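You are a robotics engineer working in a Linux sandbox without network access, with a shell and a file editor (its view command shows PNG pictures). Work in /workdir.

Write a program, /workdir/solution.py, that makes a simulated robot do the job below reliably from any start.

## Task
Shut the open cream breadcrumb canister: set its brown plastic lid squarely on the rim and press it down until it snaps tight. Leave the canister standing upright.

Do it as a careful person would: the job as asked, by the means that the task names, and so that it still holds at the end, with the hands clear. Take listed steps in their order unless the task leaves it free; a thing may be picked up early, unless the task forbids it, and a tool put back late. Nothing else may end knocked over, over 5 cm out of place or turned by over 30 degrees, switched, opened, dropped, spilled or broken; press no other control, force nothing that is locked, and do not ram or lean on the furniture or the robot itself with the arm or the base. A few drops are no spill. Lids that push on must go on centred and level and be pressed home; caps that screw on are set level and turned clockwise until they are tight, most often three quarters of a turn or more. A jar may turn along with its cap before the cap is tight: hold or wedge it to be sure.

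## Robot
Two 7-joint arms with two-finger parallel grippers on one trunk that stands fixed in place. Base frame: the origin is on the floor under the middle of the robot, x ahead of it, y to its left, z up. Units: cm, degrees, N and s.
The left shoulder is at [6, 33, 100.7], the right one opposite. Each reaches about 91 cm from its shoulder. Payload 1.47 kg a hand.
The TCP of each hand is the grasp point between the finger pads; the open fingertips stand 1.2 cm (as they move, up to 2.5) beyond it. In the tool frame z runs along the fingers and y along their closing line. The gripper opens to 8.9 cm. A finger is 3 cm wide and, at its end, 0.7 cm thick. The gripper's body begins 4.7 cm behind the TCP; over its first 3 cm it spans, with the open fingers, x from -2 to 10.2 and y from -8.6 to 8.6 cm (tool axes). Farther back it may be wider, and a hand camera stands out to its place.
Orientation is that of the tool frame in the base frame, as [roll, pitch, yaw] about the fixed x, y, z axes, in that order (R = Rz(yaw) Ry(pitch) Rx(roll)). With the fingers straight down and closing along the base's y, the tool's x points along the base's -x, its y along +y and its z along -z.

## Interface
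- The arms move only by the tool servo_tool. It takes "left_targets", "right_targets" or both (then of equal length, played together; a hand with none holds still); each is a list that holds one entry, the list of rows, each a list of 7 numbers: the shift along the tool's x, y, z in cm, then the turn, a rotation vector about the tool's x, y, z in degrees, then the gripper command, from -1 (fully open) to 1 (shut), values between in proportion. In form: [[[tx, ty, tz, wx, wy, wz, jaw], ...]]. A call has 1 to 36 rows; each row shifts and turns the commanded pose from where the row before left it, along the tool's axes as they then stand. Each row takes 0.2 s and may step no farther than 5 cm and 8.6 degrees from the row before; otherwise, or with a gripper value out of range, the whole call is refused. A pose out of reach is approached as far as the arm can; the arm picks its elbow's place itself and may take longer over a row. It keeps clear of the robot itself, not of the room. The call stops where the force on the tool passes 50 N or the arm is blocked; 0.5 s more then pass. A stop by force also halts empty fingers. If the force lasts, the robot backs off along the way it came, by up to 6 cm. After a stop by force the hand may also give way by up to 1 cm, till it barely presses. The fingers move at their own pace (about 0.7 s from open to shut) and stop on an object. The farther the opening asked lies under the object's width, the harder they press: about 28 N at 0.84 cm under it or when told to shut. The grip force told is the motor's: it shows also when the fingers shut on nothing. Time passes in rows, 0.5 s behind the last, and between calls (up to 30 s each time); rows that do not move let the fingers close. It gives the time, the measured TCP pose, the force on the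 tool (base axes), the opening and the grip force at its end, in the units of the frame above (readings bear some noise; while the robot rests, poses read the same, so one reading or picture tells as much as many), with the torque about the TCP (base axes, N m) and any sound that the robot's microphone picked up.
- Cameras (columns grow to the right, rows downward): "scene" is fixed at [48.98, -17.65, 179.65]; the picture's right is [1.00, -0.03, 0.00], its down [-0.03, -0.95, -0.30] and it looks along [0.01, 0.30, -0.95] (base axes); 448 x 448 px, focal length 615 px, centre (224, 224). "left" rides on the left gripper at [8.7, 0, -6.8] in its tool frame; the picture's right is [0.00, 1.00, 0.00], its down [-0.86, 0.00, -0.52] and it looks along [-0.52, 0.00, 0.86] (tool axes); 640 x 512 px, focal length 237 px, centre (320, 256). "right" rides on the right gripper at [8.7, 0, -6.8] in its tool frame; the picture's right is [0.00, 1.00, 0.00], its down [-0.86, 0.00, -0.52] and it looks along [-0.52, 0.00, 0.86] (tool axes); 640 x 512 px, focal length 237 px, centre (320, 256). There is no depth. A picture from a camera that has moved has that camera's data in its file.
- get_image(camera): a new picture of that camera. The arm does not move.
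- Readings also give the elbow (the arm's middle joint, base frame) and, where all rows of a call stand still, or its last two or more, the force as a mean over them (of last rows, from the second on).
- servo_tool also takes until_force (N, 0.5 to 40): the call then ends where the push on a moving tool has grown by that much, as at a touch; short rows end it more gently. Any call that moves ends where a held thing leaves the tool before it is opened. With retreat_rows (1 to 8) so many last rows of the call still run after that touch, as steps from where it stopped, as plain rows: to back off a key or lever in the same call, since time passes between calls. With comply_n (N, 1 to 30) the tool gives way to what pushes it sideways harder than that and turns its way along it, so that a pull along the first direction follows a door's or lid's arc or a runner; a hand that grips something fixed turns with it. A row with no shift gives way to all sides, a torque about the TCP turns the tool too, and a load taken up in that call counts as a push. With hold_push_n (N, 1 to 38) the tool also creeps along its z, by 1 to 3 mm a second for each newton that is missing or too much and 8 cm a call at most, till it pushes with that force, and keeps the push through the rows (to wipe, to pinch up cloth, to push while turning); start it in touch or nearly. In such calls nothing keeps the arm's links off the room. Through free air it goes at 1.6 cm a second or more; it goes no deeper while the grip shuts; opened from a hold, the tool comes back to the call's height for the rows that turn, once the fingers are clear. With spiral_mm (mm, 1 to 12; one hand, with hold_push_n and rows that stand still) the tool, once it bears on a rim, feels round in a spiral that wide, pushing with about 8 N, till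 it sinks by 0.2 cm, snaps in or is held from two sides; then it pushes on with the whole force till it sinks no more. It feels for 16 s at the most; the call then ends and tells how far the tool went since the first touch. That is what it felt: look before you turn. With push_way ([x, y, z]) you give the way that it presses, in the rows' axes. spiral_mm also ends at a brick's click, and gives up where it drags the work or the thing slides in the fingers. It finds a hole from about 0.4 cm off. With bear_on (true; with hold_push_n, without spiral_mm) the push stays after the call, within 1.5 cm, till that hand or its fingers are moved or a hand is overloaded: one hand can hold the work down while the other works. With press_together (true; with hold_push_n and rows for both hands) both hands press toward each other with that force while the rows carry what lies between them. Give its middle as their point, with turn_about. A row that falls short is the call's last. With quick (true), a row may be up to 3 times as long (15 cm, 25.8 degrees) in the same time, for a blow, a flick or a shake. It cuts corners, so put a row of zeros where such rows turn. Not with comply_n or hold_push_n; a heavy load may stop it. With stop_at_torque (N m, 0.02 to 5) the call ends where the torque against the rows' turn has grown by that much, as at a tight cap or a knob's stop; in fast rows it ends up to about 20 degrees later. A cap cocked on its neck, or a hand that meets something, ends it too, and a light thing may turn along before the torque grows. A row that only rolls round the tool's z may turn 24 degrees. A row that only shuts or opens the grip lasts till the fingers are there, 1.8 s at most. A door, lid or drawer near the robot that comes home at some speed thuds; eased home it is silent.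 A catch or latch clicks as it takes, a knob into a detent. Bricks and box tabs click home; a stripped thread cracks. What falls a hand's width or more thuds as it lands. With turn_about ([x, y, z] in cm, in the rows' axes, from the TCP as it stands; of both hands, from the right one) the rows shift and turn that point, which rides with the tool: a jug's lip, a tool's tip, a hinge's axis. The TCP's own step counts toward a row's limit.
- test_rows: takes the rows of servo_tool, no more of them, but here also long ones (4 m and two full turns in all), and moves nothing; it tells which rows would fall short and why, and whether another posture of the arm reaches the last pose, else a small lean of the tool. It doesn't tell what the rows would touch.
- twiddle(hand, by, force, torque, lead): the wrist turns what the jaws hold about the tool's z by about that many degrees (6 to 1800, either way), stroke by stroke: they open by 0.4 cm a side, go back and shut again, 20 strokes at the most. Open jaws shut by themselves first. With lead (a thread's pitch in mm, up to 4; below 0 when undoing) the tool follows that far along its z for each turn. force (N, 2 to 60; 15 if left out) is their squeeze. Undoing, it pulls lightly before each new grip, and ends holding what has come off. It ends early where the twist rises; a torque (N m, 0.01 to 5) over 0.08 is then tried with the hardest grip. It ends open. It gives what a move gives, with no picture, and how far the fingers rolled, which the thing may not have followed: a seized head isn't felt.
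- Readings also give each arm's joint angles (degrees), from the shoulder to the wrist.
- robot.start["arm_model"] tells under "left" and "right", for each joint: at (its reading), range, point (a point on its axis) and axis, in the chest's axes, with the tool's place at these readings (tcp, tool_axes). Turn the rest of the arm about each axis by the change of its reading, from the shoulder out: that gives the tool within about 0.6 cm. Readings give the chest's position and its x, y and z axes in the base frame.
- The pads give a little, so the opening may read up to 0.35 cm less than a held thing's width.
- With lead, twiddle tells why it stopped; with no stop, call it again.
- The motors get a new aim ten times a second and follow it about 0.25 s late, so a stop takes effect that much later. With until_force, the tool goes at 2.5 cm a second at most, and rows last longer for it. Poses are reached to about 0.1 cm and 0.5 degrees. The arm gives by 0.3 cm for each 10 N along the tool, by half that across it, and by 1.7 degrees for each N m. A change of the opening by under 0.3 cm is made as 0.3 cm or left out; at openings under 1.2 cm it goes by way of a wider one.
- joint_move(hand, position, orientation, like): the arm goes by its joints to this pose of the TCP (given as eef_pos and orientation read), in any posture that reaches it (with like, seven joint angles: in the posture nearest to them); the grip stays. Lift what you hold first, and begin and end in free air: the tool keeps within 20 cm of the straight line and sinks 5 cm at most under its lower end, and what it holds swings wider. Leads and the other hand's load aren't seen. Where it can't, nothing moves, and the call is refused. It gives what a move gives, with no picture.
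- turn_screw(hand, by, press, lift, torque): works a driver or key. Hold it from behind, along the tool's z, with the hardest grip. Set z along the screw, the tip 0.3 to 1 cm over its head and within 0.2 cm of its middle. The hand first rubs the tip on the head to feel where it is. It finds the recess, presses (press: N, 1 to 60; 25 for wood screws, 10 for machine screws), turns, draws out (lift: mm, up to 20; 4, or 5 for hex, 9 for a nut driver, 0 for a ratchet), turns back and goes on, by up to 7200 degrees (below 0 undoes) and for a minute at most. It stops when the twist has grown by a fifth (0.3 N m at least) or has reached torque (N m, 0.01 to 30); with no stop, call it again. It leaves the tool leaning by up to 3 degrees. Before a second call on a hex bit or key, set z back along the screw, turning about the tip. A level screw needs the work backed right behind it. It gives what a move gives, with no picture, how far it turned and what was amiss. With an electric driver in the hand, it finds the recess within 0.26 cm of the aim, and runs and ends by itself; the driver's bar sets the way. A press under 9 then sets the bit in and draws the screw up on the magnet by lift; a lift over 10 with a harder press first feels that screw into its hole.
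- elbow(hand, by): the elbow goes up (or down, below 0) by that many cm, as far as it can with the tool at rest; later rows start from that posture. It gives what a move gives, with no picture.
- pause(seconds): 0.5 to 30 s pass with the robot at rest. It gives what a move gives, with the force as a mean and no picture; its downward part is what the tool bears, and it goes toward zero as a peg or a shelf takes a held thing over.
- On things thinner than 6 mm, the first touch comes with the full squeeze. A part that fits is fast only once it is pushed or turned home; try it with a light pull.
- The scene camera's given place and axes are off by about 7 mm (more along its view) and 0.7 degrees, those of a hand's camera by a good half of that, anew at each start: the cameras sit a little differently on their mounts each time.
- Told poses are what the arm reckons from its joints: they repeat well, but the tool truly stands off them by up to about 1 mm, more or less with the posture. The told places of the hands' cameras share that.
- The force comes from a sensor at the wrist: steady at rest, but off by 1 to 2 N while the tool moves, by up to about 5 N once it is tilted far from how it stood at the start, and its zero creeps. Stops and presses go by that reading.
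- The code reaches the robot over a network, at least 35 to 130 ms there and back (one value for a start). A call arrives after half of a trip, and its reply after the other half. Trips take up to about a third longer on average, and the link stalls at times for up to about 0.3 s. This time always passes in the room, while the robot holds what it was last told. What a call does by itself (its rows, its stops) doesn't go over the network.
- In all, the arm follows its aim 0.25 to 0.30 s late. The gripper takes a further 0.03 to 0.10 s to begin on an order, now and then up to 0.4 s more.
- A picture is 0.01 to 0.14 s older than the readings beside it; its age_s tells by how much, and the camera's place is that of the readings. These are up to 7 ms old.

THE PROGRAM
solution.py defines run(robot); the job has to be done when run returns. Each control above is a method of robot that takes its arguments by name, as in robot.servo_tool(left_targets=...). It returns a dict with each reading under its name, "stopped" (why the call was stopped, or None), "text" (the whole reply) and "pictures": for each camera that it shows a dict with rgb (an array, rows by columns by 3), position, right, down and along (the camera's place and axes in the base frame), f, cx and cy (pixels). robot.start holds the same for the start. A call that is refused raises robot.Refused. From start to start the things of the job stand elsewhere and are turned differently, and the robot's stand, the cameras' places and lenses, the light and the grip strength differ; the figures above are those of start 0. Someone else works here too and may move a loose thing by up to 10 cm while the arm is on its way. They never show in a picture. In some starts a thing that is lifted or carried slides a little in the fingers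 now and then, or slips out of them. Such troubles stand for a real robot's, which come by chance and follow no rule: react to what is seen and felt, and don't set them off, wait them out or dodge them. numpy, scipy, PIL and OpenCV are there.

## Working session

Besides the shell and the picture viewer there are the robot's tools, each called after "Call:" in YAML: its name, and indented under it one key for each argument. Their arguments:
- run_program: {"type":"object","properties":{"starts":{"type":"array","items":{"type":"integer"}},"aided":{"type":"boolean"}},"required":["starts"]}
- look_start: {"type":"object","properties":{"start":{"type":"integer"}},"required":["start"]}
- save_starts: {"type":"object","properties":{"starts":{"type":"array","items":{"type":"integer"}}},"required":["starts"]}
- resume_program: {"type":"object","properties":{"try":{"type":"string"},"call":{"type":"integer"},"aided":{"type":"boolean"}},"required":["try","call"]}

Start 0 reads:
time: 0.0
left_eef_pos: [35.9, 15.61, 125.73]
left_orientation: [-180.0, 0.0, -180.0]
left_wrist_force: [0.0, 0.0, 0.0]
left_wrist_torque: [0.0, 0.0, 0.0]
left_width: 8.88
left_grasp_force: 0.1
left_joint angles: [33.2, -13.8, -2.2, 81.8, -0.6, 112.0, -149.2]
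left_elbow: [4.5, 34.2, 130.4]
right_eef_pos: [37.94, -9.81, 116.06]
right_orientation: [-180.0, 0.1, 179.9]
right_wrist_force: [0.0, 0.0, 0.0]
right_wrist_torque: [0.0, 0.0, 0.0]
right_width: 8.88
right_grasp_force: 0.1
right_joint angles: [43.9, -13.6, -6.5, 99.2, -1.6, 94.3, -142.4]
right_elbow: [5.11, -34.71, 130.39]
chest position: [-0.01, 0.0, 100.68]
chest axes: [[1.0, 0.0002, 0.0], [-0.0002, 1.0, 0.0], [0.0, 0.0, 1.0]]
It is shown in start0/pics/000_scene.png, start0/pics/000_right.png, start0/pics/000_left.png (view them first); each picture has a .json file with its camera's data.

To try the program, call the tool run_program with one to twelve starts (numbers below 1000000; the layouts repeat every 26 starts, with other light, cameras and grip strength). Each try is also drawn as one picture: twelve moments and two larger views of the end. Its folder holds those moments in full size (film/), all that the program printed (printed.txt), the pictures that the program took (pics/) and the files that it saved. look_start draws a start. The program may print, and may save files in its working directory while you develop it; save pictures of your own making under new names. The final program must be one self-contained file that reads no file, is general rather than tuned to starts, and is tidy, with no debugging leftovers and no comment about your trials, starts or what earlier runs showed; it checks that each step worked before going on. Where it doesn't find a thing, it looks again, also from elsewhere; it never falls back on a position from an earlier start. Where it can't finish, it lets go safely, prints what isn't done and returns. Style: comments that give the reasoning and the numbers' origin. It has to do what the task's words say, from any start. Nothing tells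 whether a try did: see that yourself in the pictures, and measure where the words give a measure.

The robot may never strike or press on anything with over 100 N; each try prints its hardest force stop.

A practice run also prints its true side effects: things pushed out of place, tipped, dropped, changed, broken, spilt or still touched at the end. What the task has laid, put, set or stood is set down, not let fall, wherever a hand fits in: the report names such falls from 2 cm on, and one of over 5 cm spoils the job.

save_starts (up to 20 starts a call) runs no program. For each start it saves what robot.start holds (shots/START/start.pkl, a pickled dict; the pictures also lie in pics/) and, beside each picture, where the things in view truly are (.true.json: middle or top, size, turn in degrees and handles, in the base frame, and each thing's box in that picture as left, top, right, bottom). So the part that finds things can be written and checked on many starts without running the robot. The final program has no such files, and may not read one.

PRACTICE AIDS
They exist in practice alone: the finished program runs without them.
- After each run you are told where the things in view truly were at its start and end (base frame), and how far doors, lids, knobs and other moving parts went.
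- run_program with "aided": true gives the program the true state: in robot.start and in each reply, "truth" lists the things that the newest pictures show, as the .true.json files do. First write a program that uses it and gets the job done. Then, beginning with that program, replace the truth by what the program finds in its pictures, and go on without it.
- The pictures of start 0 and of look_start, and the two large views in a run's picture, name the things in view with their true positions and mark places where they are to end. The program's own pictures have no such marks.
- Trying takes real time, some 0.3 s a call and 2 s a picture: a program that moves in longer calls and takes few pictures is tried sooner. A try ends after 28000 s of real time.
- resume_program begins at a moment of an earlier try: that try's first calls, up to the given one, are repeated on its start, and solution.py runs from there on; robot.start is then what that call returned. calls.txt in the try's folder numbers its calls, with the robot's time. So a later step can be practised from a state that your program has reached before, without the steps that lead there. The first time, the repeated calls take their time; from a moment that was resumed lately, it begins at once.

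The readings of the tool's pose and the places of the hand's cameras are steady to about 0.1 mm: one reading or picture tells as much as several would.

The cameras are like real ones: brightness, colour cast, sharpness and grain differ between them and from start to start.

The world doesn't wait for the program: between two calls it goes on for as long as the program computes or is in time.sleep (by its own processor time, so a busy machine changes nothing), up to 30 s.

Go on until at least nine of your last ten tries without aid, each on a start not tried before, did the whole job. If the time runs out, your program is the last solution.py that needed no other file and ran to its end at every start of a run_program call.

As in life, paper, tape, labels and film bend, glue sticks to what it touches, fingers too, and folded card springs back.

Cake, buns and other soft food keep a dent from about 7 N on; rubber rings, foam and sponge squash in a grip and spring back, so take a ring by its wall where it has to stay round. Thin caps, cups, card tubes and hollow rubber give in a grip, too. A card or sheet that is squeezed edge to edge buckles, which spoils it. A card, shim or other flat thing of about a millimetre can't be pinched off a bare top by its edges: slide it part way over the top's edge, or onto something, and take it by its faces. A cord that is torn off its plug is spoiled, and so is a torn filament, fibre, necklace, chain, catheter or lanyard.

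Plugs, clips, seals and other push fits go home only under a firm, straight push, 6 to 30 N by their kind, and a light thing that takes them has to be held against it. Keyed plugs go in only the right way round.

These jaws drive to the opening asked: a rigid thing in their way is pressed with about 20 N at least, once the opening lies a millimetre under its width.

```bash
cd /workdir; ls -laR . | head -50; cat start0/pics/*.json
```

```text
.:
total 16
drwxr-xr-x  4 agent agent 4096 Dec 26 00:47 .
drwxr-xr-x 22 root  root  4096 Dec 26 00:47 ..
drwxr-xr-x  2 agent agent 4096 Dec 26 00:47 pics
drwxr-xr-x  3 agent agent 4096 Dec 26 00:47 start0

./pics:
total 8
drwxr-xr-x 2 agent agent 4096 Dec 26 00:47 .
drwxr-xr-x 4 agent agent 4096 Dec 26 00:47 ..

./start0:
total 12
drwxr-xr-x 3 agent agent 4096 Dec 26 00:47 .
drwxr-xr-x 4 agent agent 4096 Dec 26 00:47 ..
drwxr-xr-x 2 agent agent 4096 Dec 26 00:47 pics

./start0/pics:
total 1224
drwxr-xr-x 2 agent agent   4096 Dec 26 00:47 .
drwxr-xr-x 3 agent agent   4096 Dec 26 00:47 ..
-rw-r--r-- 1 agent agent    194 Jan  1  1970 000_left.json
-rw-r--r-- 1 agent agent 410051 Jan  1  1970 000_left.png
-rw-r--r-- 1 agent agent    192 Jan  1  1970 000_right.json
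-rw-r--r-- 1 agent agent 483443 Jan  1  1970 000_right.png
-rw-r--r-- 1 agent agent    196 Jan  1  1970 000_scene.json
-rw-r--r-- 1 agent agent 328571 Jan  1  1970 000_scene.png
{"position": [27.23, 15.59, 132.53], "right": [-0.0013, 1.0, -0.0001], "down": [0.8563, 0.0012, 0.5166], "along": [0.5166, 0.0006, -0.8563], "f": 236.9, "cx": 320.0, "cy": 256.0, "age_s": 0.024}{"position": [29.32, -9.83, 122.85], "right": [-0.0, 1.0, -0.0007], "down": [0.8551, 0.0005, 0.5184], "along": [0.5184, -0.0006, -0.8551], "f": 236.9, "cx": 320.0, "cy": 256.0, "age_s": 0.036}{"position": [48.98, -17.65, 179.65], "right": [0.9995, -0.0316, 0.0], "down": [-0.0302, -0.9531, -0.3012], "along": [0.0095, 0.301, -0.9536], "f": 615.4, "cx": 224.0, "cy": 224.0, "age_s": 0.026}
```

View /workdir/start0/pics/000_scene.png

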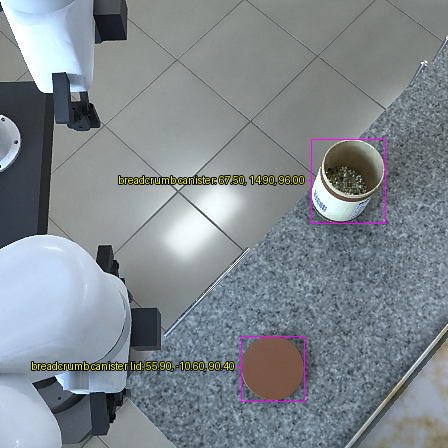

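View /workdir/start0/pics/000_right.png

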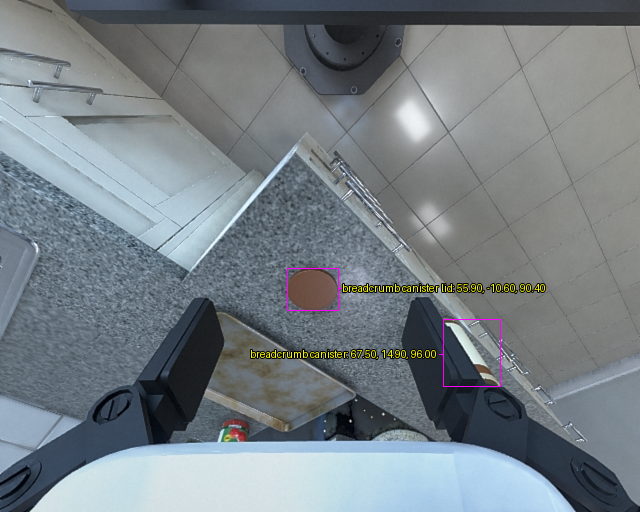

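View /workdir/start0/pics/000_left.png

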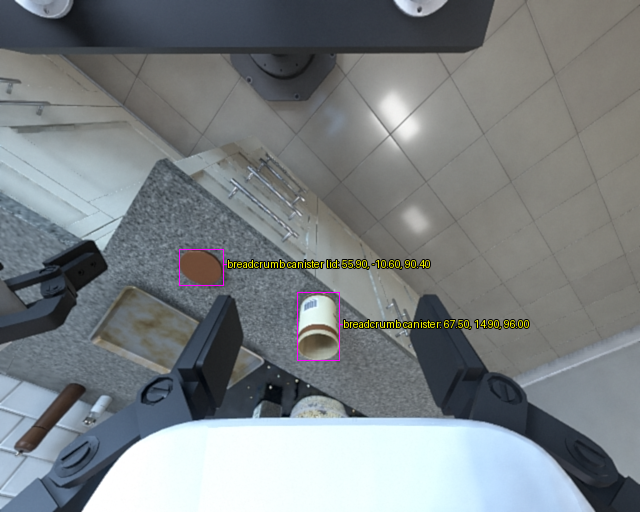

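Call:
save_starts:
  starts: [0,1,2,3,4,5,6,7,8,9,10,11,12]

```text
shots/0: start.pkl, pics/000_scene.true.json, pics/000_right.true.json, pics/000_left.true.json
shots/1: start.pkl, pics/000_scene.true.json, pics/000_right.true.json, pics/000_left.true.json
shots/2: start.pkl, pics/000_scene.true.json, pics/000_right.true.json, pics/000_left.true.json
shots/3: start.pkl, pics/000_scene.true.json, pics/000_right.true.json, pics/000_left.true.json
shots/4: start.pkl, pics/000_scene.true.json, pics/000_right.true.json, pics/000_left.true.json
shots/5: start.pkl, pics/000_scene.true.json, pics/000_right.true.json, pics/000_left.true.json
shots/6: start.pkl, pics/000_scene.true.json, pics/000_right.true.json, pics/000_left.true.json
shots/7: start.pkl, pics/000_scene.true.json, pics/000_right.true.json, pics/000_left.true.json
shots/8: start.pkl, pics/000_scene.true.json, pics/000_right.true.json, pics/000_left.true.json
shots/9: start.pkl, pics/000_scene.true.json, pics/000_right.true.json, pics/000_left.true.json
shots/10: start.pkl, pics/000_scene.true.json, pics/000_right.true.json, pics/000_left.true.json
shots/11: start.pkl, pics/000_scene.true.json, pics/000_right.true.json, pics/000_left.true.json
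shots/12: start.pkl, pics/000_scene.true.json, pics/000_right.true.json, pics/000_left.true.json
```

```bash
cd /workdir; ls shots/0 shots/0/pics; cat shots/0/pics/000_scene.true.json; echo; cat shots/0/pics/000_right.true.json; echo; python3 -c "
import pickle
d=pickle.load(open('shots/0/start.pkl','rb'))
for k,v in d.items():
    if k=='pictures':
        for c,p in v.items(): print(c,{a:(b if a!='rgb' else b.shape) for a,b in p.items()})
    else: print(k,':',v)
"
for i in 0 1 2 3 4 5 6 7 8 9 10 11 12; do echo $i; cat shots/$i/pics/000_scene.true.json | tr -d ' \n'; echo; done; nproc; python3 -c "import cv2,scipy,numpy;print(cv2.__version__,scipy.__version__,numpy.__version__)"
```

```text
shots/0:
pics
start.pkl

shots/0/pics:
000_left.json
000_left.png
000_left.true.json
000_right.json
000_right.png
000_right.true.json
000_scene.json
000_scene.png
000_scene.true.json
{"time_s": 0.0, "things": [{"name": "breadcrumb canister", "centre": [67.5, 14.9, 96.0], "size": [8.4, 8.4, 12.0], "yaw": 174.0, "tilt": 0, "foot_top_z": [90.0, 102.0], "box": [311, 139, 385, 223]}, {"name": "breadcrumb canister lid", "centre": [55.9, -10.6, 90.4], "size": [9.1, 8.9, 0.9], "yaw": -135.0, "tilt": 0, "foot_top_z": [90.0, 90.9], "box": [241, 336, 304, 401]}]}
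{"time_s": 0.0, "things": [{"name": "breadcrumb canister", "centre": [67.5, 14.9, 96.0], "size": [8.4, 8.4, 12.0], "yaw": 174.0, "tilt": 0, "foot_top_z": [90.0, 102.0], "box": [443, 319, 500, 386]}, {"name": "breadcrumb canister lid", "centre": [55.9, -10.6, 90.4], "size": [9.1, 8.9, 0.9], "yaw": -135.0, "tilt": 0, "foot_top_z": [90.0, 90.9], "box": [287, 268, 338, 310]}]}
stopped : None
text : time: 0.0
left_eef_pos: [35.9, 15.61, 125.73]
left_orientation: [-180.0, 0.0, -180.0]
left_wrist_force: [0.0, 0.0, 0.0]
left_wrist_torque: [0.0, 0.0, 0.0]
left_width: 8.88
left_grasp_force: 0.1
left_joint angles: [33.2, -13.8, -2.2, 81.8, -0.6, 112.0, -149.2]
left_elbow: [4.5, 34.2, 130.4]
right_eef_pos: [37.94, -9.81, 116.06]
right_orientation: [-180.0, 0.1, 179.9]
right_wrist_force: [0.0, 0.0, 0.0]
right_wrist_torque: [0.0, 0.0, 0.0]
right_width: 8.88
right_grasp_force: 0.1
right_joint angles: [43.9, -13.6, -6.5, 99.2, -1.6, 94.3, -142.4]
right_elbow: [5.11, -34.71, 130.39]
chest position: [-0.01, 0.0, 100.68]
chest axes: [[1.0, 0.0002, 0.0], [-0.0002, 1.0, 0.0], [0.0, 0.0, 1.0]]
time : 0.0
left_eef_pos : [35.9, 15.61, 125.73]
left_orientation : [-180.0, 0.0, -180.0]
left_wrist_force : [0.0, 0.0, 0.0]
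left_wrist_torque : [0.0, 0.0, 0.0]
left_width : 8.88
left_grasp_force : 0.1
left_joint angles : [33.2, -13.8, -2.2, 81.8, -0.6, 112.0, -149.2]
left_elbow : [4.5, 34.2, 130.4]
right_eef_pos : [37.94, -9.81, 116.06]
right_orientation : [-180.0, 0.1, 179.9]
right_wrist_force : [0.0, 0.0, 0.0]
right_wrist_torque : [0.0, 0.0, 0.0]
right_width : 8.88
right_grasp_force : 0.1
right_joint angles : [43.9, -13.6, -6.5, 99.2, -1.6, 94.3, -142.4]
right_elbow : [5.11, -34.71, 130.39]
chest position : [-0.01, 0.0, 100.68]
chest axes : [[1.0, 0.0002, 0.0], [-0.0002, 1.0, 0.0], [0.0, 0.0, 1.0]]
scene {'position': array([ 48.98, -17.65, 179.65]), 'right': array([ 0.9995, -0.0316,  0.    ]), 'down': array([-0.0302, -0.9531, -0.3012]), 'along': array([ 0.0095,  0.301 , -0.9536]), 'f': 615.4, 'cx': 224.0, 'cy': 224.0, 'age_s': 0.026, 'rgb': (448, 448, 3)}
right {'position': array([ 29.32,  -9.83, 122.85]), 'right': array([-0.e+00,  1.e+00, -7.e-04]), 'down': array([8.551e-01, 5.000e-04, 5.184e-01]), 'along': array([ 5.184e-01, -6.000e-04, -8.551e-01]), 'f': 236.9, 'cx': 320.0, 'cy': 256.0, 'age_s': 0.036, 'rgb': (512, 640, 3)}
left {'position': array([ 27.23,  15.59, 132.53]), 'right': array([-1.3e-03,  1.0e+00, -1.0e-04]), 'down': array([0.8563, 0.0012, 0.5166]), 'along': array([ 5.166e-01,  6.000e-04, -8.563e-01]), 'f': 236.9, 'cx': 320.0, 'cy': 256.0, 'age_s': 0.024, 'rgb': (512, 640, 3)}
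arm_model : {'left': {'at': [33.19, -13.77, -2.24, 81.76, -0.58, 111.98, -149.21], 'range': [[-175.0, 175.0], [-116.0, 118.0], [-175.0, 175.0], [-3.0, 181.0], [-175.0, 175.0], [-95.0, 178.0], [-175.0, 175.0]], 'point': [[6.0, 33.0, 0.0], [6.0, 33.0, 0.0], [0.16, 36.82, 28.46], [4.54, 34.2, 29.71], [29.36, 19.49, 49.72], [29.36, 19.49, 49.72], [35.89, 15.6, 40.02]], 'axis': [[0.0, 0.0, -1.0], [0.5474, 0.8369, 0.0], [0.1992, -0.1303, -0.9713], [0.5153, 0.857, -0.0093], [-0.7964, 0.4748, -0.3746], [0.512, 0.859, 0.0001], [-0.0003, 0.0, 1.0]], 'slides': [False, False, False, False, False, False, False], 'tcp': [35.9, 15.6, 25.04], 'tool_axes': [[-1.0, 0.0002, -0.0003], [0.0002, 1.0, 0.0], [0.0003, 0.0, -1.0]]}, 'right': {'at': [43.93, -13.59, -6.52, 99.16, -1.62, 94.26, -142.44], 'range': [[-175.0, 175.0], [-116.0, 118.0], [-175.0, 175.0], [-3.0, 181.0], [-175.0, 175.0], [-95.0, 178.0], [-175.0, 175.0]], 'point': [[6.0, -33.0, 0.0], [6.0, -33.0, 0.0], [1.04, -37.78, 28.48], [5.11, -34.69, 29.71], [31.87, -14.43, 40.02], [31.87, -14.43, 40.02], [37.92, -9.81, 30.33]], 'axis': [[0.0, 0.0, 1.0], [-0.6938, 0.7202, 0.0], [-0.1692, -0.163, 0.972], [-0.6099, 0.7921, 0.0267], [0.7913, 0.6067, 0.0757], [-0.6084, 0.7936, -0.0016], [0.0021, -0.0004, -1.0]], 'slides': [False, False, False, False, False, False, False], 'tcp': [37.95, -9.82, 15.35], 'tool_axes': [[-1.0, 0.0016, -0.0021], [0.0016, 1.0, -0.0004], [0.0021, -0.0004, -1.0]]}}
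0
{"time_s":0.0,"things":[{"name":"breadcrumbcanister","centre":[67.5,14.9,96.0],"size":[8.4,8.4,12.0],"yaw":174.0,"tilt":0,"foot_top_z":[90.0,102.0],"box":[311,139,385,223]},{"name":"breadcrumbcanisterlid","centre":[55.9,-10.6,90.4],"size":[9.1,8.9,0.9],"yaw":-135.0,"tilt":0,"foot_top_z":[90.0,90.9],"box":[241,336,304,401]}]}
1
{"time_s":0.0,"things":[{"name":"breadcrumbcanister","centre":[84.4,6.6,96.0],"size":[8.4,8.4,12.0],"yaw":-85.0,"tilt":0,"foot_top_z":[90.0,102.0],"box":[236,350,291,408]},{"name":"breadcrumbcanisterlid","centre":[52.3,-14.1,90.4],"size":[9.1,8.9,0.9],"yaw":-135.0,"tilt":0,"foot_top_z":[90.0,90.9],"box":[136,176,182,221]}]}
2
{"time_s":0.0,"things":[{"name":"breadcrumbcanister","centre":[54.0,4.7,96.0],"size":[8.4,8.4,12.0],"yaw":151.0,"tilt":0,"foot_top_z":[90.0,102.0],"box":[109,317,187,393]},{"name":"breadcrumbcanisterlid","centre":[45.3,-7.1,90.4],"size":[9.1,8.9,0.9],"yaw":-135.0,"tilt":0,"foot_top_z":[90.0,90.9],"box":[132,224,195,287]}]}
3
{"time_s":0.0,"things":[{"name":"breadcrumbcanister","centre":[53.3,2.8,96.0],"size":[8.4,8.4,12.0],"yaw":138.0,"tilt":0,"foot_top_z":[90.0,102.0],"box":[247,317,324,390]},{"name":"breadcrumbcanisterlid","centre":[45.3,-7.1,90.4],"size":[9.1,8.9,0.9],"yaw":-135.0,"tilt":0,"foot_top_z":[90.0,90.9],"box":[159,281,224,347]},{"name":"toprightdrawerunitdrawer","centre":[53.6,-11.2,78.1],"handles":[[36.2,6.2,79.7]],"moves":"slides","axis":[-0.71,0.71,0.0],"now":0.0,"shut_open":[0.0,47.5],"box":[206,205,319,269]},{"name":"bakingtray","centre":[71.8,-19.4,90.9],"size":[39.0,27.0,1.8],"yaw":-135.0,"tilt":0,"foot_top_z":[90.0,91.8],"box":[31,378,205,448]}]}
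4
{"time_s":0.0,"things":[{"name":"breadcrumbcanister","centre":[73.2,24.1,96.0],"size":[8.4,8.4,12.0],"yaw":24.0,"tilt":0,"foot_top_z":[90.0,102.0],"box":[168,77,212,134]},{"name":"breadcrumbcanisterlid","centre":[52.3,-7.1,90.4],"size":[9.1,8.9,0.9],"yaw":-135.0,"tilt":0,"foot_top_z":[90.0,90.9],"box":[269,231,309,271]},{"name":"toprightdrawerunitdrawer","centre":[60.7,-11.2,78.1],"handles":[[43.3,6.2,79.7]],"moves":"slides","axis":[-0.71,0.71,0.0],"now":0.0,"shut_open":[0.0,47.5],"box":[201,227,239,303]}]}
5
{"time_s":0.0,"things":[{"name":"breadcrumbcanister","centre":[72.1,14.5,96.0],"size":[8.4,8.4,12.0],"yaw":176.0,"tilt":0,"foot_top_z":[90.0,102.0],"box":[288,236,361,316]},{"name":"breadcrumbcanisterlid","centre":[55.9,-10.6,90.4],"size":[9.1,8.9,0.9],"yaw":-135.0,"tilt":0,"foot_top_z":[90.0,90.9],"box":[105,355,169,420]}]}
6
{"time_s":0.0,"things":[{"name":"breadcrumbcanister","centre":[63.7,10.5,96.0],"size":[8.4,8.4,12.0],"yaw":36.0,"tilt":0,"foot_top_z":[90.0,102.0],"box":[240,360,306,427]},{"name":"breadcrumbcanisterlid","centre":[48.8,-10.6,90.4],"size":[9.1,8.9,0.9],"yaw":-135.0,"tilt":0,"foot_top_z":[90.0,90.9],"box":[129,240,185,295]}]}
7
{"time_s":0.0,"things":[{"name":"breadcrumbcanister","centre":[66.4,-8.5,96.0],"size":[8.4,8.4,12.0],"yaw":69.0,"tilt":0,"foot_top_z":[90.0,102.0],"box":[96,325,170,396]},{"name":"breadcrumbcanisterlid","centre":[52.3,-14.1,90.4],"size":[9.1,8.9,0.9],"yaw":-135.0,"tilt":0,"foot_top_z":[90.0,90.9],"box":[167,250,225,308]}]}
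8
{"time_s":0.0,"things":[{"name":"breadcrumbcanister","centre":[63.8,6.7,96.0],"size":[8.4,8.4,12.0],"yaw":-6.0,"tilt":0,"foot_top_z":[90.0,102.0],"box":[157,328,220,392]},{"name":"breadcrumbcanisterlid","centre":[52.3,-14.1,90.4],"size":[9.1,8.9,0.9],"yaw":-135.0,"tilt":0,"foot_top_z":[90.0,90.9],"box":[123,197,177,249]}]}
9
{"time_s":0.0,"things":[{"name":"breadcrumbcanister","centre":[71.5,26.4,96.0],"size":[8.4,8.4,12.0],"yaw":-1.0,"tilt":0,"foot_top_z":[90.0,102.0],"box":[73,188,126,239]},{"name":"breadcrumbcanisterlid","centre":[48.8,-3.5,90.4],"size":[9.1,8.9,0.9],"yaw":-135.0,"tilt":0,"foot_top_z":[90.0,90.9],"box":[251,202,290,240]}]}
10
{"time_s":0.0,"things":[{"name":"breadcrumbcanister","centre":[72.7,21.1,96.0],"size":[8.4,8.4,12.0],"yaw":-165.0,"tilt":0,"foot_top_z":[90.0,102.0],"box":[258,367,325,432]},{"name":"breadcrumbcanisterlid","centre":[52.3,0.0,90.4],"size":[9.1,8.9,0.9],"yaw":-135.0,"tilt":0,"foot_top_z":[90.0,90.9],"box":[125,255,179,307]}]}
11
{"time_s":0.0,"things":[{"name":"breadcrumbcanister","centre":[51.2,54.8,96.0],"size":[8.4,8.4,12.0],"yaw":-46.0,"tilt":0,"foot_top_z":[90.0,102.0],"box":[246,375,308,438]},{"name":"breadcrumbcanisterlid","centre":[47.0,32.0,90.4],"size":[9.1,8.9,0.9],"yaw":-90.0,"tilt":0,"foot_top_z":[90.0,90.9],"box":[159,271,210,323]}]}
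12
{"time_s":0.0,"things":[{"name":"breadcrumbcanister","centre":[69.3,-2.1,96.0],"size":[8.4,8.4,12.0],"yaw":-175.0,"tilt":0,"foot_top_z":[90.0,102.0],"box":[118,323,187,390]},{"name":"breadcrumbcanisterlid","centre":[52.3,-14.1,90.4],"size":[9.1,8.9,0.9],"yaw":-135.0,"tilt":0,"foot_top_z":[90.0,90.9],"box":[162,210,215,262]}]}
2
4.12.0 1.16.1 2.3.5
```

```bash
cd /workdir; mkdir -p tmp; python3 -c "
import pickle,numpy as np,cv2
ims=[]
for i in range(1,13):
    d=pickle.load(open(f'shots/{i}/start.pkl','rb'))
    im=d['pictures']['scene']['rgb'].copy()
    cv2.putText(im,str(i),(5,25),0,0.8,(255,0,0),2)
    ims.append(im)
M=np.vstack([np.hstack(ims[j*4:j*4+4]) for j in range(3)])
cv2.imwrite('tmp/m.png',M[:,:,::-1])
"
```

```text
(no output)
```

View /workdir/tmp/m.png

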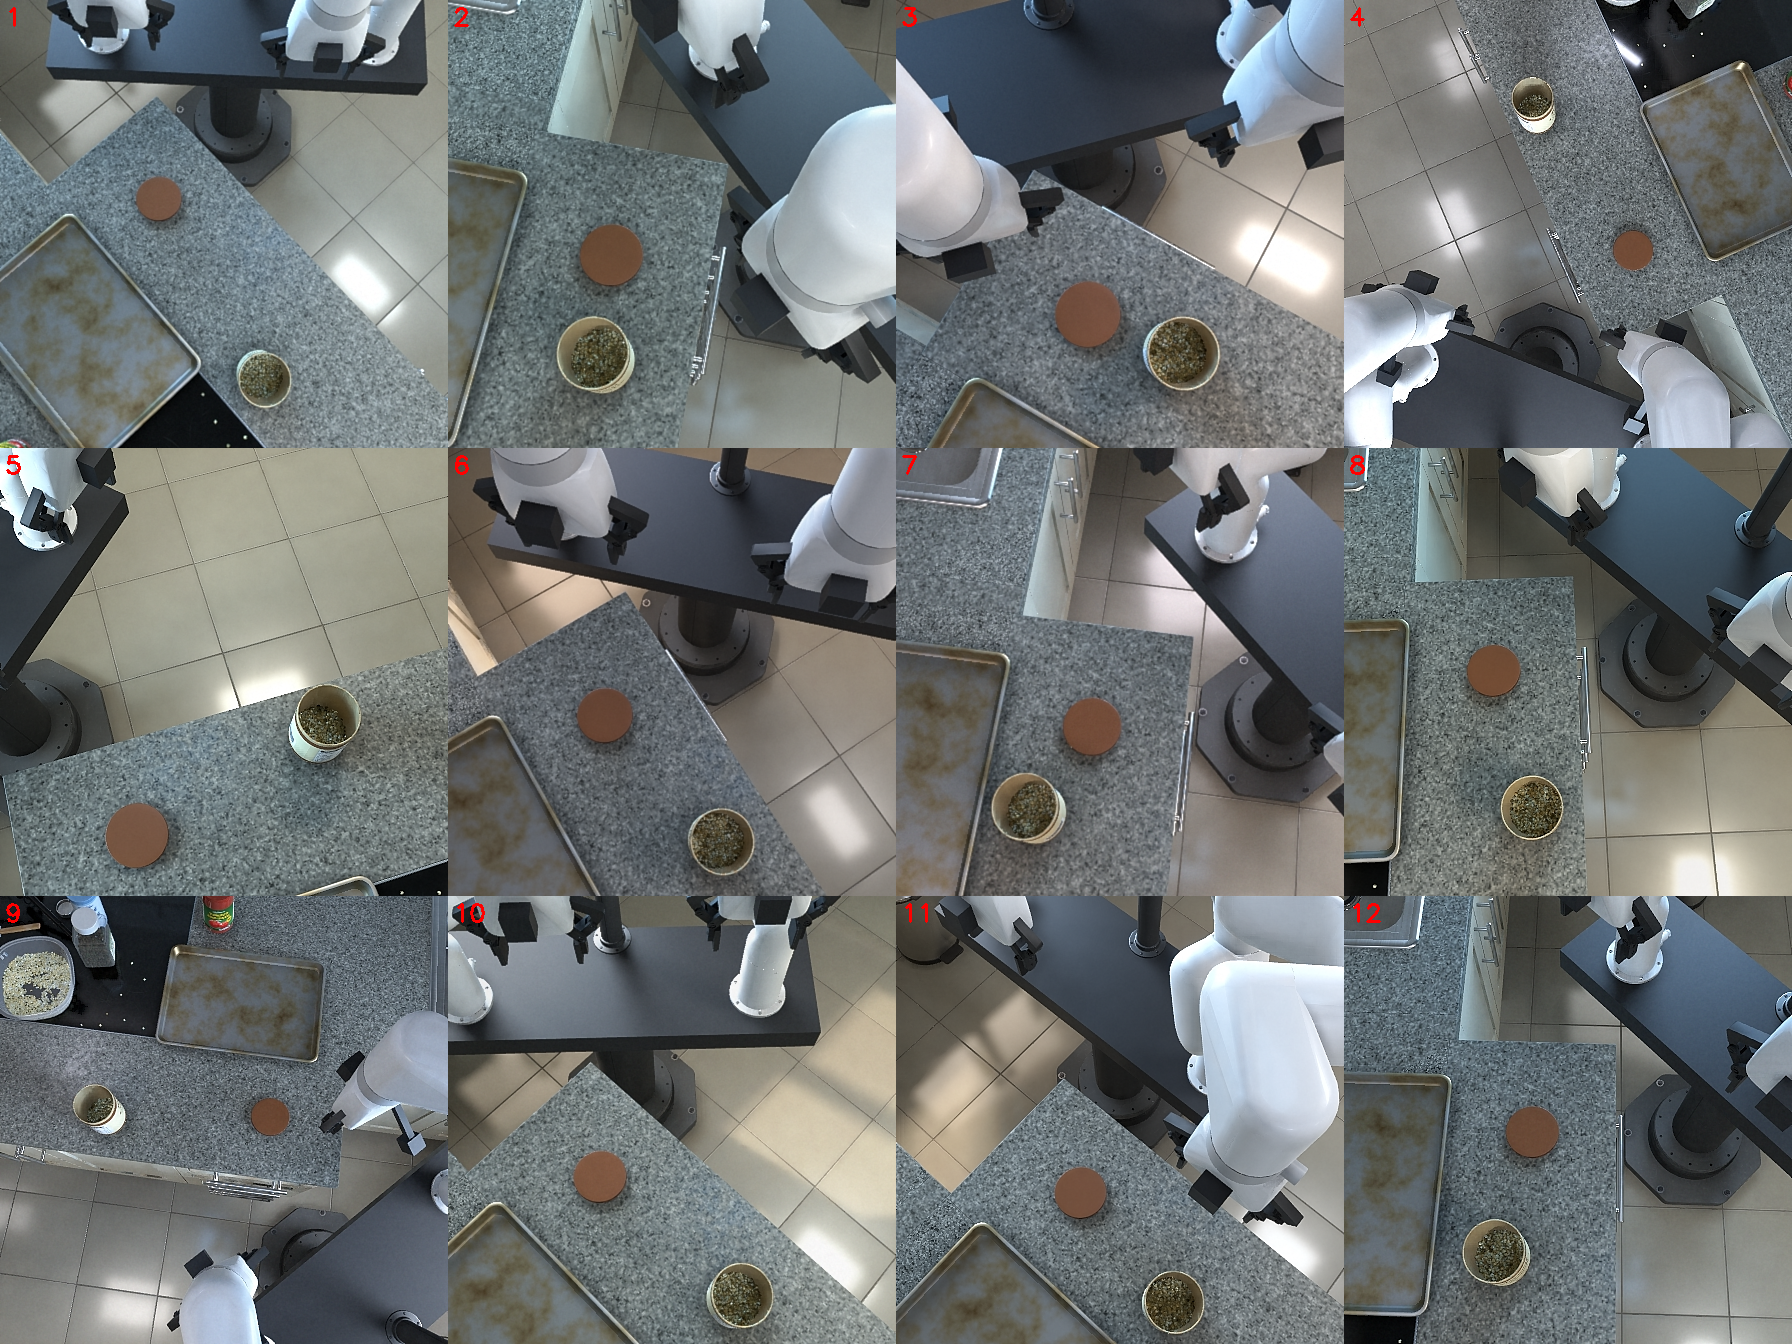

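```bash
cd /workdir; python3 -c "
import pickle,numpy as np,cv2
ims=[]
for i in [1,2,4,9,11,7]:
    d=pickle.load(open(f'shots/{i}/start.pkl','rb'))
    for c in ['left','right']:
        im=d['pictures'][c]['rgb'].copy()
        cv2.putText(im,str(i)+c,(5,25),0,0.8,(255,0,0),2)
        ims.append(cv2.resize(im,None,fx=.75,fy=.75,interpolation=cv2.INTER_AREA))
M=np.vstack([np.hstack(ims[j*4:j*4+4]) for j in range(3)])
cv2.imwrite('tmp/m.png',M[:,:,::-1])
for i in range(13):
    d=pickle.load(open(f'shots/{i}/start.pkl','rb'))
    print(i,d['left_eef_pos'],d['left_orientation'],d['right_eef_pos'],d['right_orientation'],d['left_width'],d['right_width'],d['pictures']['scene']['position'],d['pictures']['scene']['f'],d['pictures']['left']['f'],d['pictures']['right']['f'],d['chest position'])
"
```

```text
0 [35.9, 15.61, 125.73] [-180.0, 0.0, -180.0] [37.94, -9.81, 116.06] [-180.0, 0.1, 179.9] 8.88 8.88 [ 48.98 -17.65 179.65] 615.4 236.9 236.9 [-0.01, 0.0, 100.68]
1 [37.47, 11.45, 116.39] [-180.0, 0.0, -180.0] [34.94, -17.67, 118.35] [180.0, 0.0, 180.0] 8.87 8.87 [ 77.26  -0.92 186.2 ] 503.8 236.9 236.9 [-0.0, 0.0, 100.71]
2 [36.94, 12.92, 123.06] [179.9, 0.0, -180.0] [30.56, -9.48, 125.43] [-180.0, 0.0, -179.9] 8.89 8.89 [ 50.21  15.58 174.59] 615.4 236.9 236.9 [-0.02, 0.02, 100.71]
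3 [36.83, 13.23, 125.28] [180.0, 0.0, -180.0] [36.51, -14.14, 115.83] [-180.0, 0.0, -180.0] 8.88 8.88 [ 50.45  -3.57 176.23] 615.4 236.9 236.9 [0.0, -0.01, 100.72]
4 [31.54, 23.17, 118.25] [-180.0, -0.1, 179.9] [37.48, -11.35, 116.3] [180.0, 0.0, 180.0] 8.88 8.88 [ 47.42   5.49 188.95] 437.4 236.9 236.9 [-0.02, -0.02, 100.7]
5 [33.81, 19.72, 116.47] [180.0, -0.1, 180.0] [38.12, -8.91, 117.54] [-180.0, 0.0, -180.0] 8.88 8.88 [ 70.34 -10.08 179.7 ] 615.4 236.9 236.9 [0.0, -0.0, 100.7]
6 [36.49, 14.24, 122.5] [180.0, 0.0, 180.0] [36.84, -13.35, 124.83] [180.0, 0.0, -180.0] 8.88 8.88 [ 64.07   3.88 179.47] 562.8 236.9 236.9 [0.01, -0.0, 100.69]
7 [37.04, 12.7, 115.88] [180.0, 0.0, 180.0] [31.89, -22.67, 123.35] [180.0, 0.0, -180.0] 8.88 8.88 [ 60.51   4.78 178.96] 583.8 236.9 236.9 [0.01, 0.0, 100.7]
8 [35.95, 15.59, 120.15] [-180.0, 0.0, -179.9] [35.79, -15.88, 117.3] [-179.9, -0.1, -179.9] 8.89 8.89 [ 62.32  11.42 178.21] 532.9 236.9 236.9 [-0.0, -0.01, 100.69]
9 [29.72, 25.51, 117.35] [180.0, 0.0, 180.0] [38.15, -8.45, 119.43] [-179.9, -0.1, -179.9] 8.88 8.88 [ 35.94  19.09 189.52] 442.2 236.9 236.9 [0.02, -0.02, 100.7]
10 [31.8, 22.72, 125.45] [-180.0, 0.0, 179.9] [31.86, -3.8, 123.53] [-180.0, 0.1, -180.0] 8.88 8.88 [ 77.03  11.29 180.32] 548.9 236.9 236.9 [0.01, -0.0, 100.7]
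11 [39.12, 49.57, 121.18] [180.0, 0.0, 180.0] [31.43, 5.92, 119.58] [-180.0, 0.0, 180.0] 8.89 8.89 [ 58.58  50.82 182.87] 547.4 236.9 236.9 [-0.0, -0.01, 100.7]
12 [37.73, 10.4, 123.02] [180.0, 0.0, 180.0] [33.71, -19.86, 121.19] [-180.0, 0.1, -179.9] 8.87 8.87 [ 67.17   9.09 177.58] 534.0 236.9 236.9 [-0.0, -0.01, 100.69]
```

View /workdir/tmp/m.png

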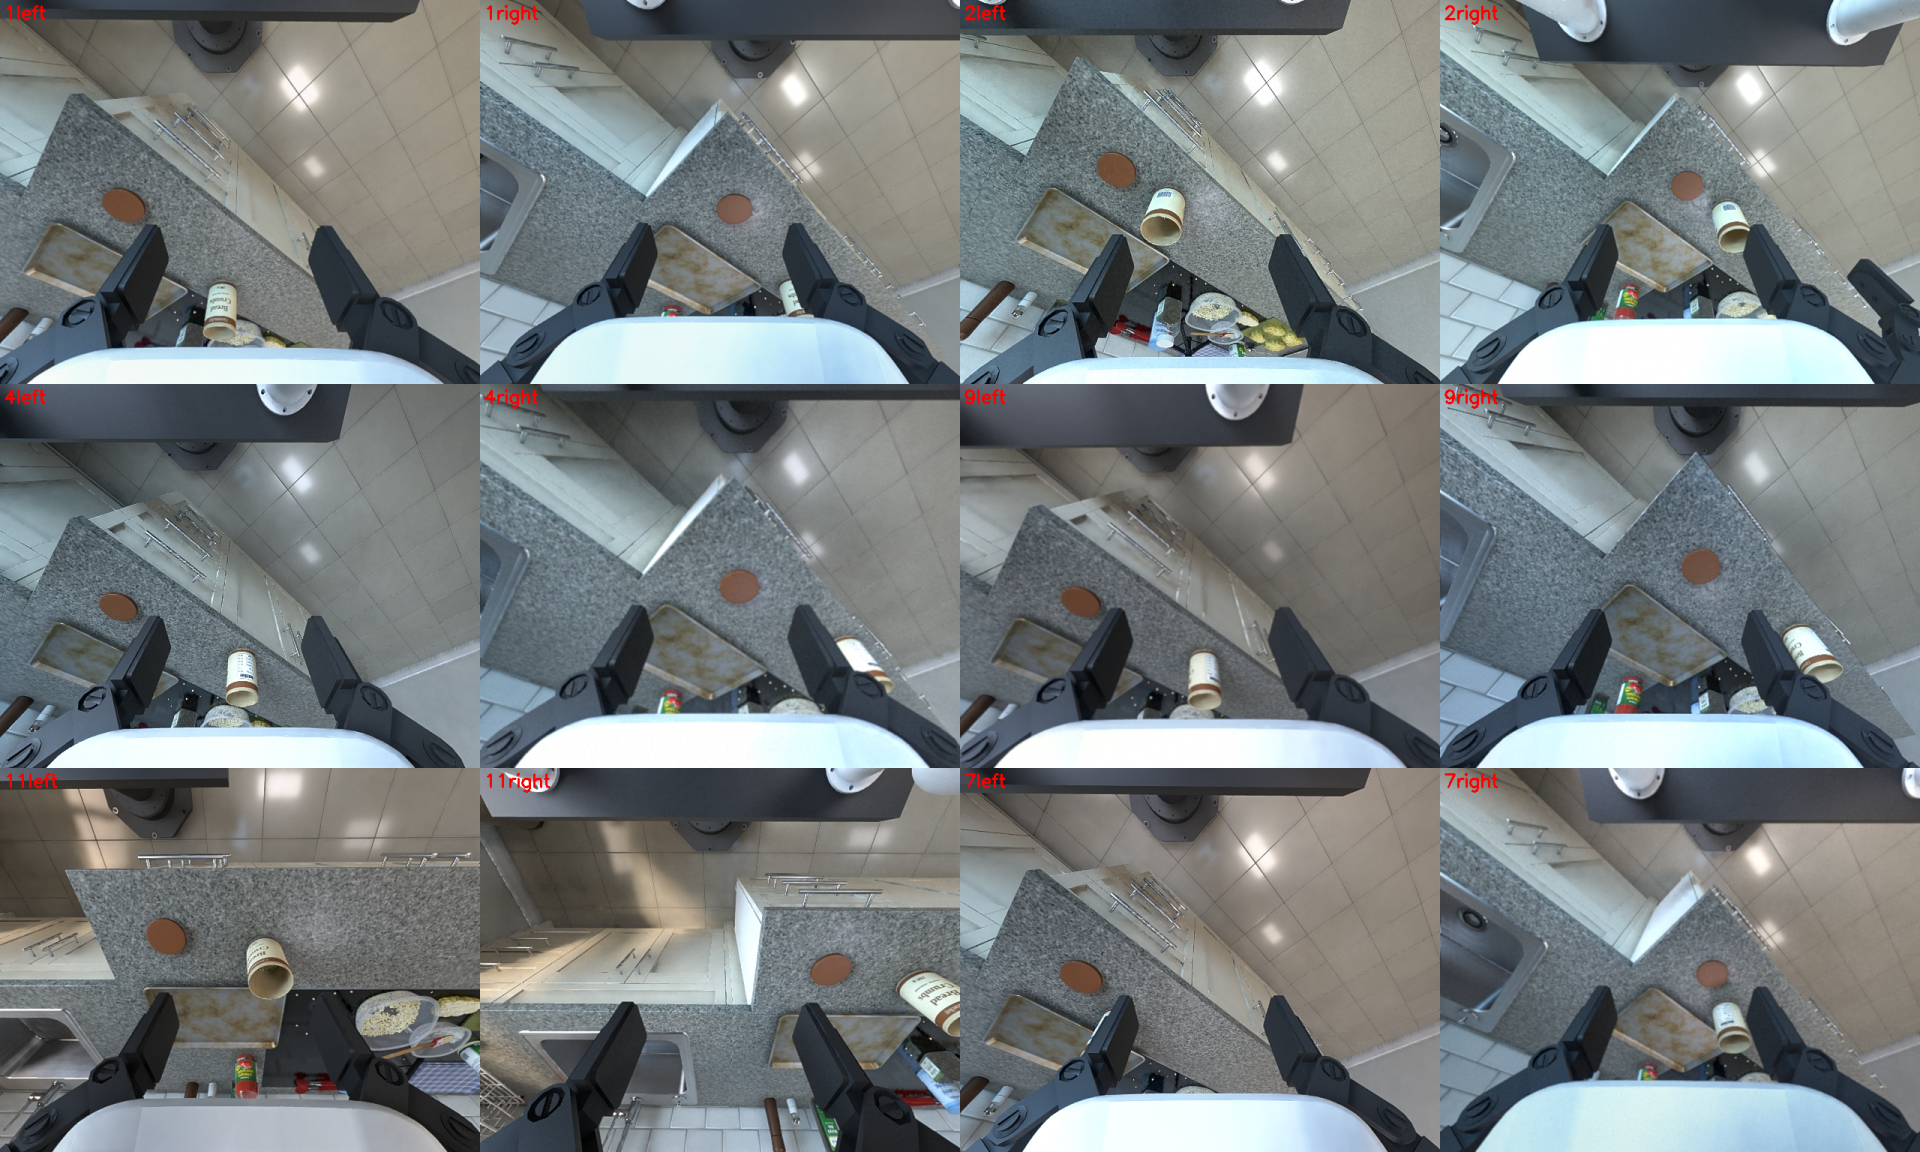

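```bash
mkdir -p /workdir/dev; cd /workdir; cat > dev/lib0.py <<'EOF'
import numpy as np, cv2
from scipy.spatial.transform import Rotation as Rot
np.set_printoptions(precision=2, suppress=True, linewidth=160)

def down(yaw):
    "fingers down; tool -x points along base direction yaw"
    return Rot.from_euler('xyz', [180, 0, 180 + yaw], degrees=True).as_matrix()

class Arm:
    def __init__(s, robot, hand):
        s.robot, s.hand = robot, hand
        s.r = robot.start
        s.jaw = -1.0
    @property
    def p(s): return np.array(s.r[s.hand + '_eef_pos'], float)
    @property
    def R(s): return Rot.from_euler('xyz', s.r[s.hand + '_orientation'], degrees=True).as_matrix()
    @property
    def F(s): return np.array(s.r[s.hand + '_wrist_force'], float)
    def rows(s, p, R, step=4.0, turn=8.0):
        p0, R0 = s.p, s.R
        rv = Rot.from_matrix(R0.T @ R).as_rotvec(degrees=True)
        n = int(max(1, np.ceil(np.linalg.norm(p - p0) / step), np.ceil(np.linalg.norm(rv) / turn)))
        out = []
        Rk = R0
        for k in range(n):
            out.append(list(map(float, Rk.T @ (p - p0) / n)) + list(map(float, rv / n)) + [s.jaw])
            Rk = Rk @ Rot.from_rotvec(rv / n, degrees=True).as_matrix()
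        return out
    def servo(s, rows, **kw):
        s.r = s.robot.servo_tool(**{s.hand + '_targets': [rows]}, **kw)
        return s.r
    def go(s, p, R=None, step=4.0, **kw):
        p = np.array(p, float)
        R = s.R if R is None else R
        rows = s.rows(p, R, step)
        for i in range(0, len(rows), 36):
            s.servo(rows[i:i + 36], **kw)
            if s.r['stopped']: break
        s.log('go %s' % p)
        return s.r
    def grip(s, jaw, n=1):
        s.jaw = float(jaw)
        s.servo([[0, 0, 0, 0, 0, 0, s.jaw]] * n)
        s.log('grip %.2f' % jaw)
    def log(s, t):
        h = s.hand
        print(t, '->', s.p, s.r[h + '_orientation'], 'F', s.F, 'T', s.r[h + '_wrist_torque'], 'w', s.r[h + '_width'], 'g', s.r[h + '_grasp_force'], 'stop', s.r['stopped'], 't', s.r['time'])

def truth(r, name):
    for t in r['truth']:
        if t['name'] == name: return t
EOF
cat > dev/e1.py <<'EOF'
def run(robot):
    print(robot.start['truth'])
    lid = np.array(truth(robot.start, 'breadcrumb canister lid')['centre'])
    can = np.array(truth(robot.start, 'breadcrumb canister')['centre'])
    A = Arm(robot, 'right')
    A.go([lid[0] - 2, lid[1], 100], down(0))
    print(A.r['text']); print(A.r.keys(), A.r['pictures'].keys())
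    A.go([lid[0] - 2, lid[1], 94], down(0))
    robot.get_image(camera='right')
    A.go([lid[0] - 10, lid[1], 96], down(0))
    for jaw in (-1, -0.9, -0.8, -0.6, 0, 1):
        A.grip(jaw)
        A.go([lid[0] - 10, lid[1], 90], down(0), step=0.3, until_force=3)
        A.r = robot.pause(seconds=0.6); A.log('pause')
        A.go([lid[0] - 10, lid[1], 94], down(0))
    A.grip(-1)
    A.go([lid[0] - 10, lid[1], 112], down(0))
    B = Arm(robot, 'left')
    B.go([can[0], can[1], 110], down(0))
    robot.get_image(camera='left')
    B.go([can[0] - 2, can[1], 105], down(0))
    robot.get_image(camera='left')
    B.go([can[0] - 10, can[1], 105], down(0))
    robot.get_image(camera='left')
EOF
cat dev/lib0.py dev/e1.py > solution.py
```

```text
(no output)
```

Call:
run_program:
  starts: [0]
  aided: true

```text
start 0: the program ran to its end; ended at 48 s after 36 calls; force stops 0; side effects: none; picture: runs/002_start0/film.png
truly, at the start (base frame, cm): breadcrumb canister middle [67.5, 14.9, 96.0], turned 174.0 degrees; breadcrumb canister lid middle [55.9, -10.6, 90.4], turned -135.0 degrees
truly, at the end (base frame, cm): breadcrumb canister middle [67.5, 14.9, 96.0], turned 174.0 degrees; breadcrumb canister lid middle [55.9, -10.6, 90.4], turned -135.0 degrees; top right drawer unit drawer middle [64.3, -14.7, 78.1], slid to 0.0 (shut 0.0, open 47.5); baking tray middle [82.4, -23.0, 90.9], turned -135.0 degrees
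truly, parts that move: top right drawer unit drawer slides from 0 (shut) to 475 (open) mm: 0 at the start, 0 to 0 on the way, 0 at the end; second right drawer unit drawer slides from 0 (shut) to 475 (open) mm: 0 at the start, 0 to 0 on the way, 0 at the end
top stopped in row 9 (right hand): the force on the tool changed by as much as was asked; the commanded pose now lies on the row's line, as far along as the tool got t 26.6
pause -> [ 45.9  -10.52  91.92] [-180.0, -0.3, 180.0] F [-0.5  0.2  0. ] T [-0.02, -0.06, 0.01] w 7.08 g 0.1 stop None t 27.7
go [ 45.9 -10.6  94. ] -> [ 45.81 -10.64  94.01] [180.0, 0.2, 180.0] F [-0.5 -0.3 -0.2] T [0.05, -0.06, -0.01] w 7.08 g 0.0 stop None t 28.6
grip 0.00 -> [ 45.84 -10.63  94.02] [180.0, 0.2, 180.0] F [-0.1  0.1 -0.4] T [0.0, -0.02, -0.01] w 4.4 g 0.1 stop None t 29.8
go [ 45.9 -10.6  90. ] -> [ 45.86 -10.59  92.42] [180.0, 0.2, 180.0] F [-0.4 -0.1  0.5] T [0.01, -0.02, 0.0] w 4.4 g 0.0 stop stopped in row 7 (right hand): the force on the tool changed by as much as was asked; the commanded pose now lies on the row's line, as far along as the tool got t 31.8
pause -> [ 45.86 -10.59  92.42] [180.0, 0.2, 180.0] F [-0.2 -0.2  0.1] T [0.04, -0.02, 0.0] w 4.4 g 0.0 stop None t 33.0
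go [ 45.9 -10.6  94. ] -> [ 45.92 -10.64  94.01] [180.0, 0.2, 180.0] F [ 0.2 -0.3 -0.2] T [0.04, 0.03, 0.01] w 4.4 g 0.0 stop None t 33.8
grip 1.00 -> [ 45.91 -10.61  94.02] [-180.0, 0.0, 180.0] F [ 0.  -0.1 -0.3] T [0.0, -0.01, 0.0] w 0.0 g 18.0 stop None t 35.0
go [ 45.9 -10.6  90. ] -> [ 45.91 -10.62  92.49] [-180.0, 0.0, 180.0] F [0.  0.  0.2] T [-0.01, 0.01, 0.0] w 0.0 g 18.2 stop stopped in row 7 (right hand): the force on the tool changed by as much as was asked; the commanded pose now lies on the row's line, as far along as the tool got t 37.1
pause -> [ 45.92 -10.62  92.49] [-180.0, 0.0, 180.0] F [-0.2 -0.1  0. ] T [0.01, -0.02, 0.01] w 0.0 g 18.7 stop None t 38.2
go [ 45.9 -10.6  94. ] -> [ 45.86 -10.65  94.02] [-180.0, 0.0, 180.0] F [-0.3 -0.1  0.1] T [0.01, -0.04, -0.01] w 0.0 g 18.4 stop None t 39.1
grip -1.00 -> [ 45.89 -10.62  94.03] [-180.0, 0.0, 180.0] F [-0.2 -0.4 -0.3] T [0.06, -0.03, -0.01] w 8.88 g 0.1 stop None t 40.5
go [ 45.9 -10.6 112. ] -> [ 45.89 -10.62 111.94] [-180.0, 0.1, 180.0] F [ 0.1  0.1 -0.7] T [0.0, 0.0, 0.0] w 8.88 g 0.2 stop None t 42.1
go [ 67.5  14.9 110. ] -> [ 65.78  14.96 110.72] [-180.0, 0.0, -180.0] F [-0.2 -0.4  0.1] T [0.05, -0.02, -0.02] w 8.88 g 0.3 stop None t 44.8
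go [ 65.5  14.9 105. ] -> [ 65.43  14.89 105.01] [-180.0, -0.1, -180.0] F [ 0.  -0.2 -0.1] T [0.03, 0.01, 0.0] w 8.88 g 0.1 stop None t 46.2
go [ 57.5  14.9 105. ] -> [ 57.51  14.94 105.04] [-180.0, 0.1, -180.0] F [-0.4 -0.2  0.4] T [0.02, -0.04, -0.03] w 8.88 g 0.0 stop None t 47.4
```

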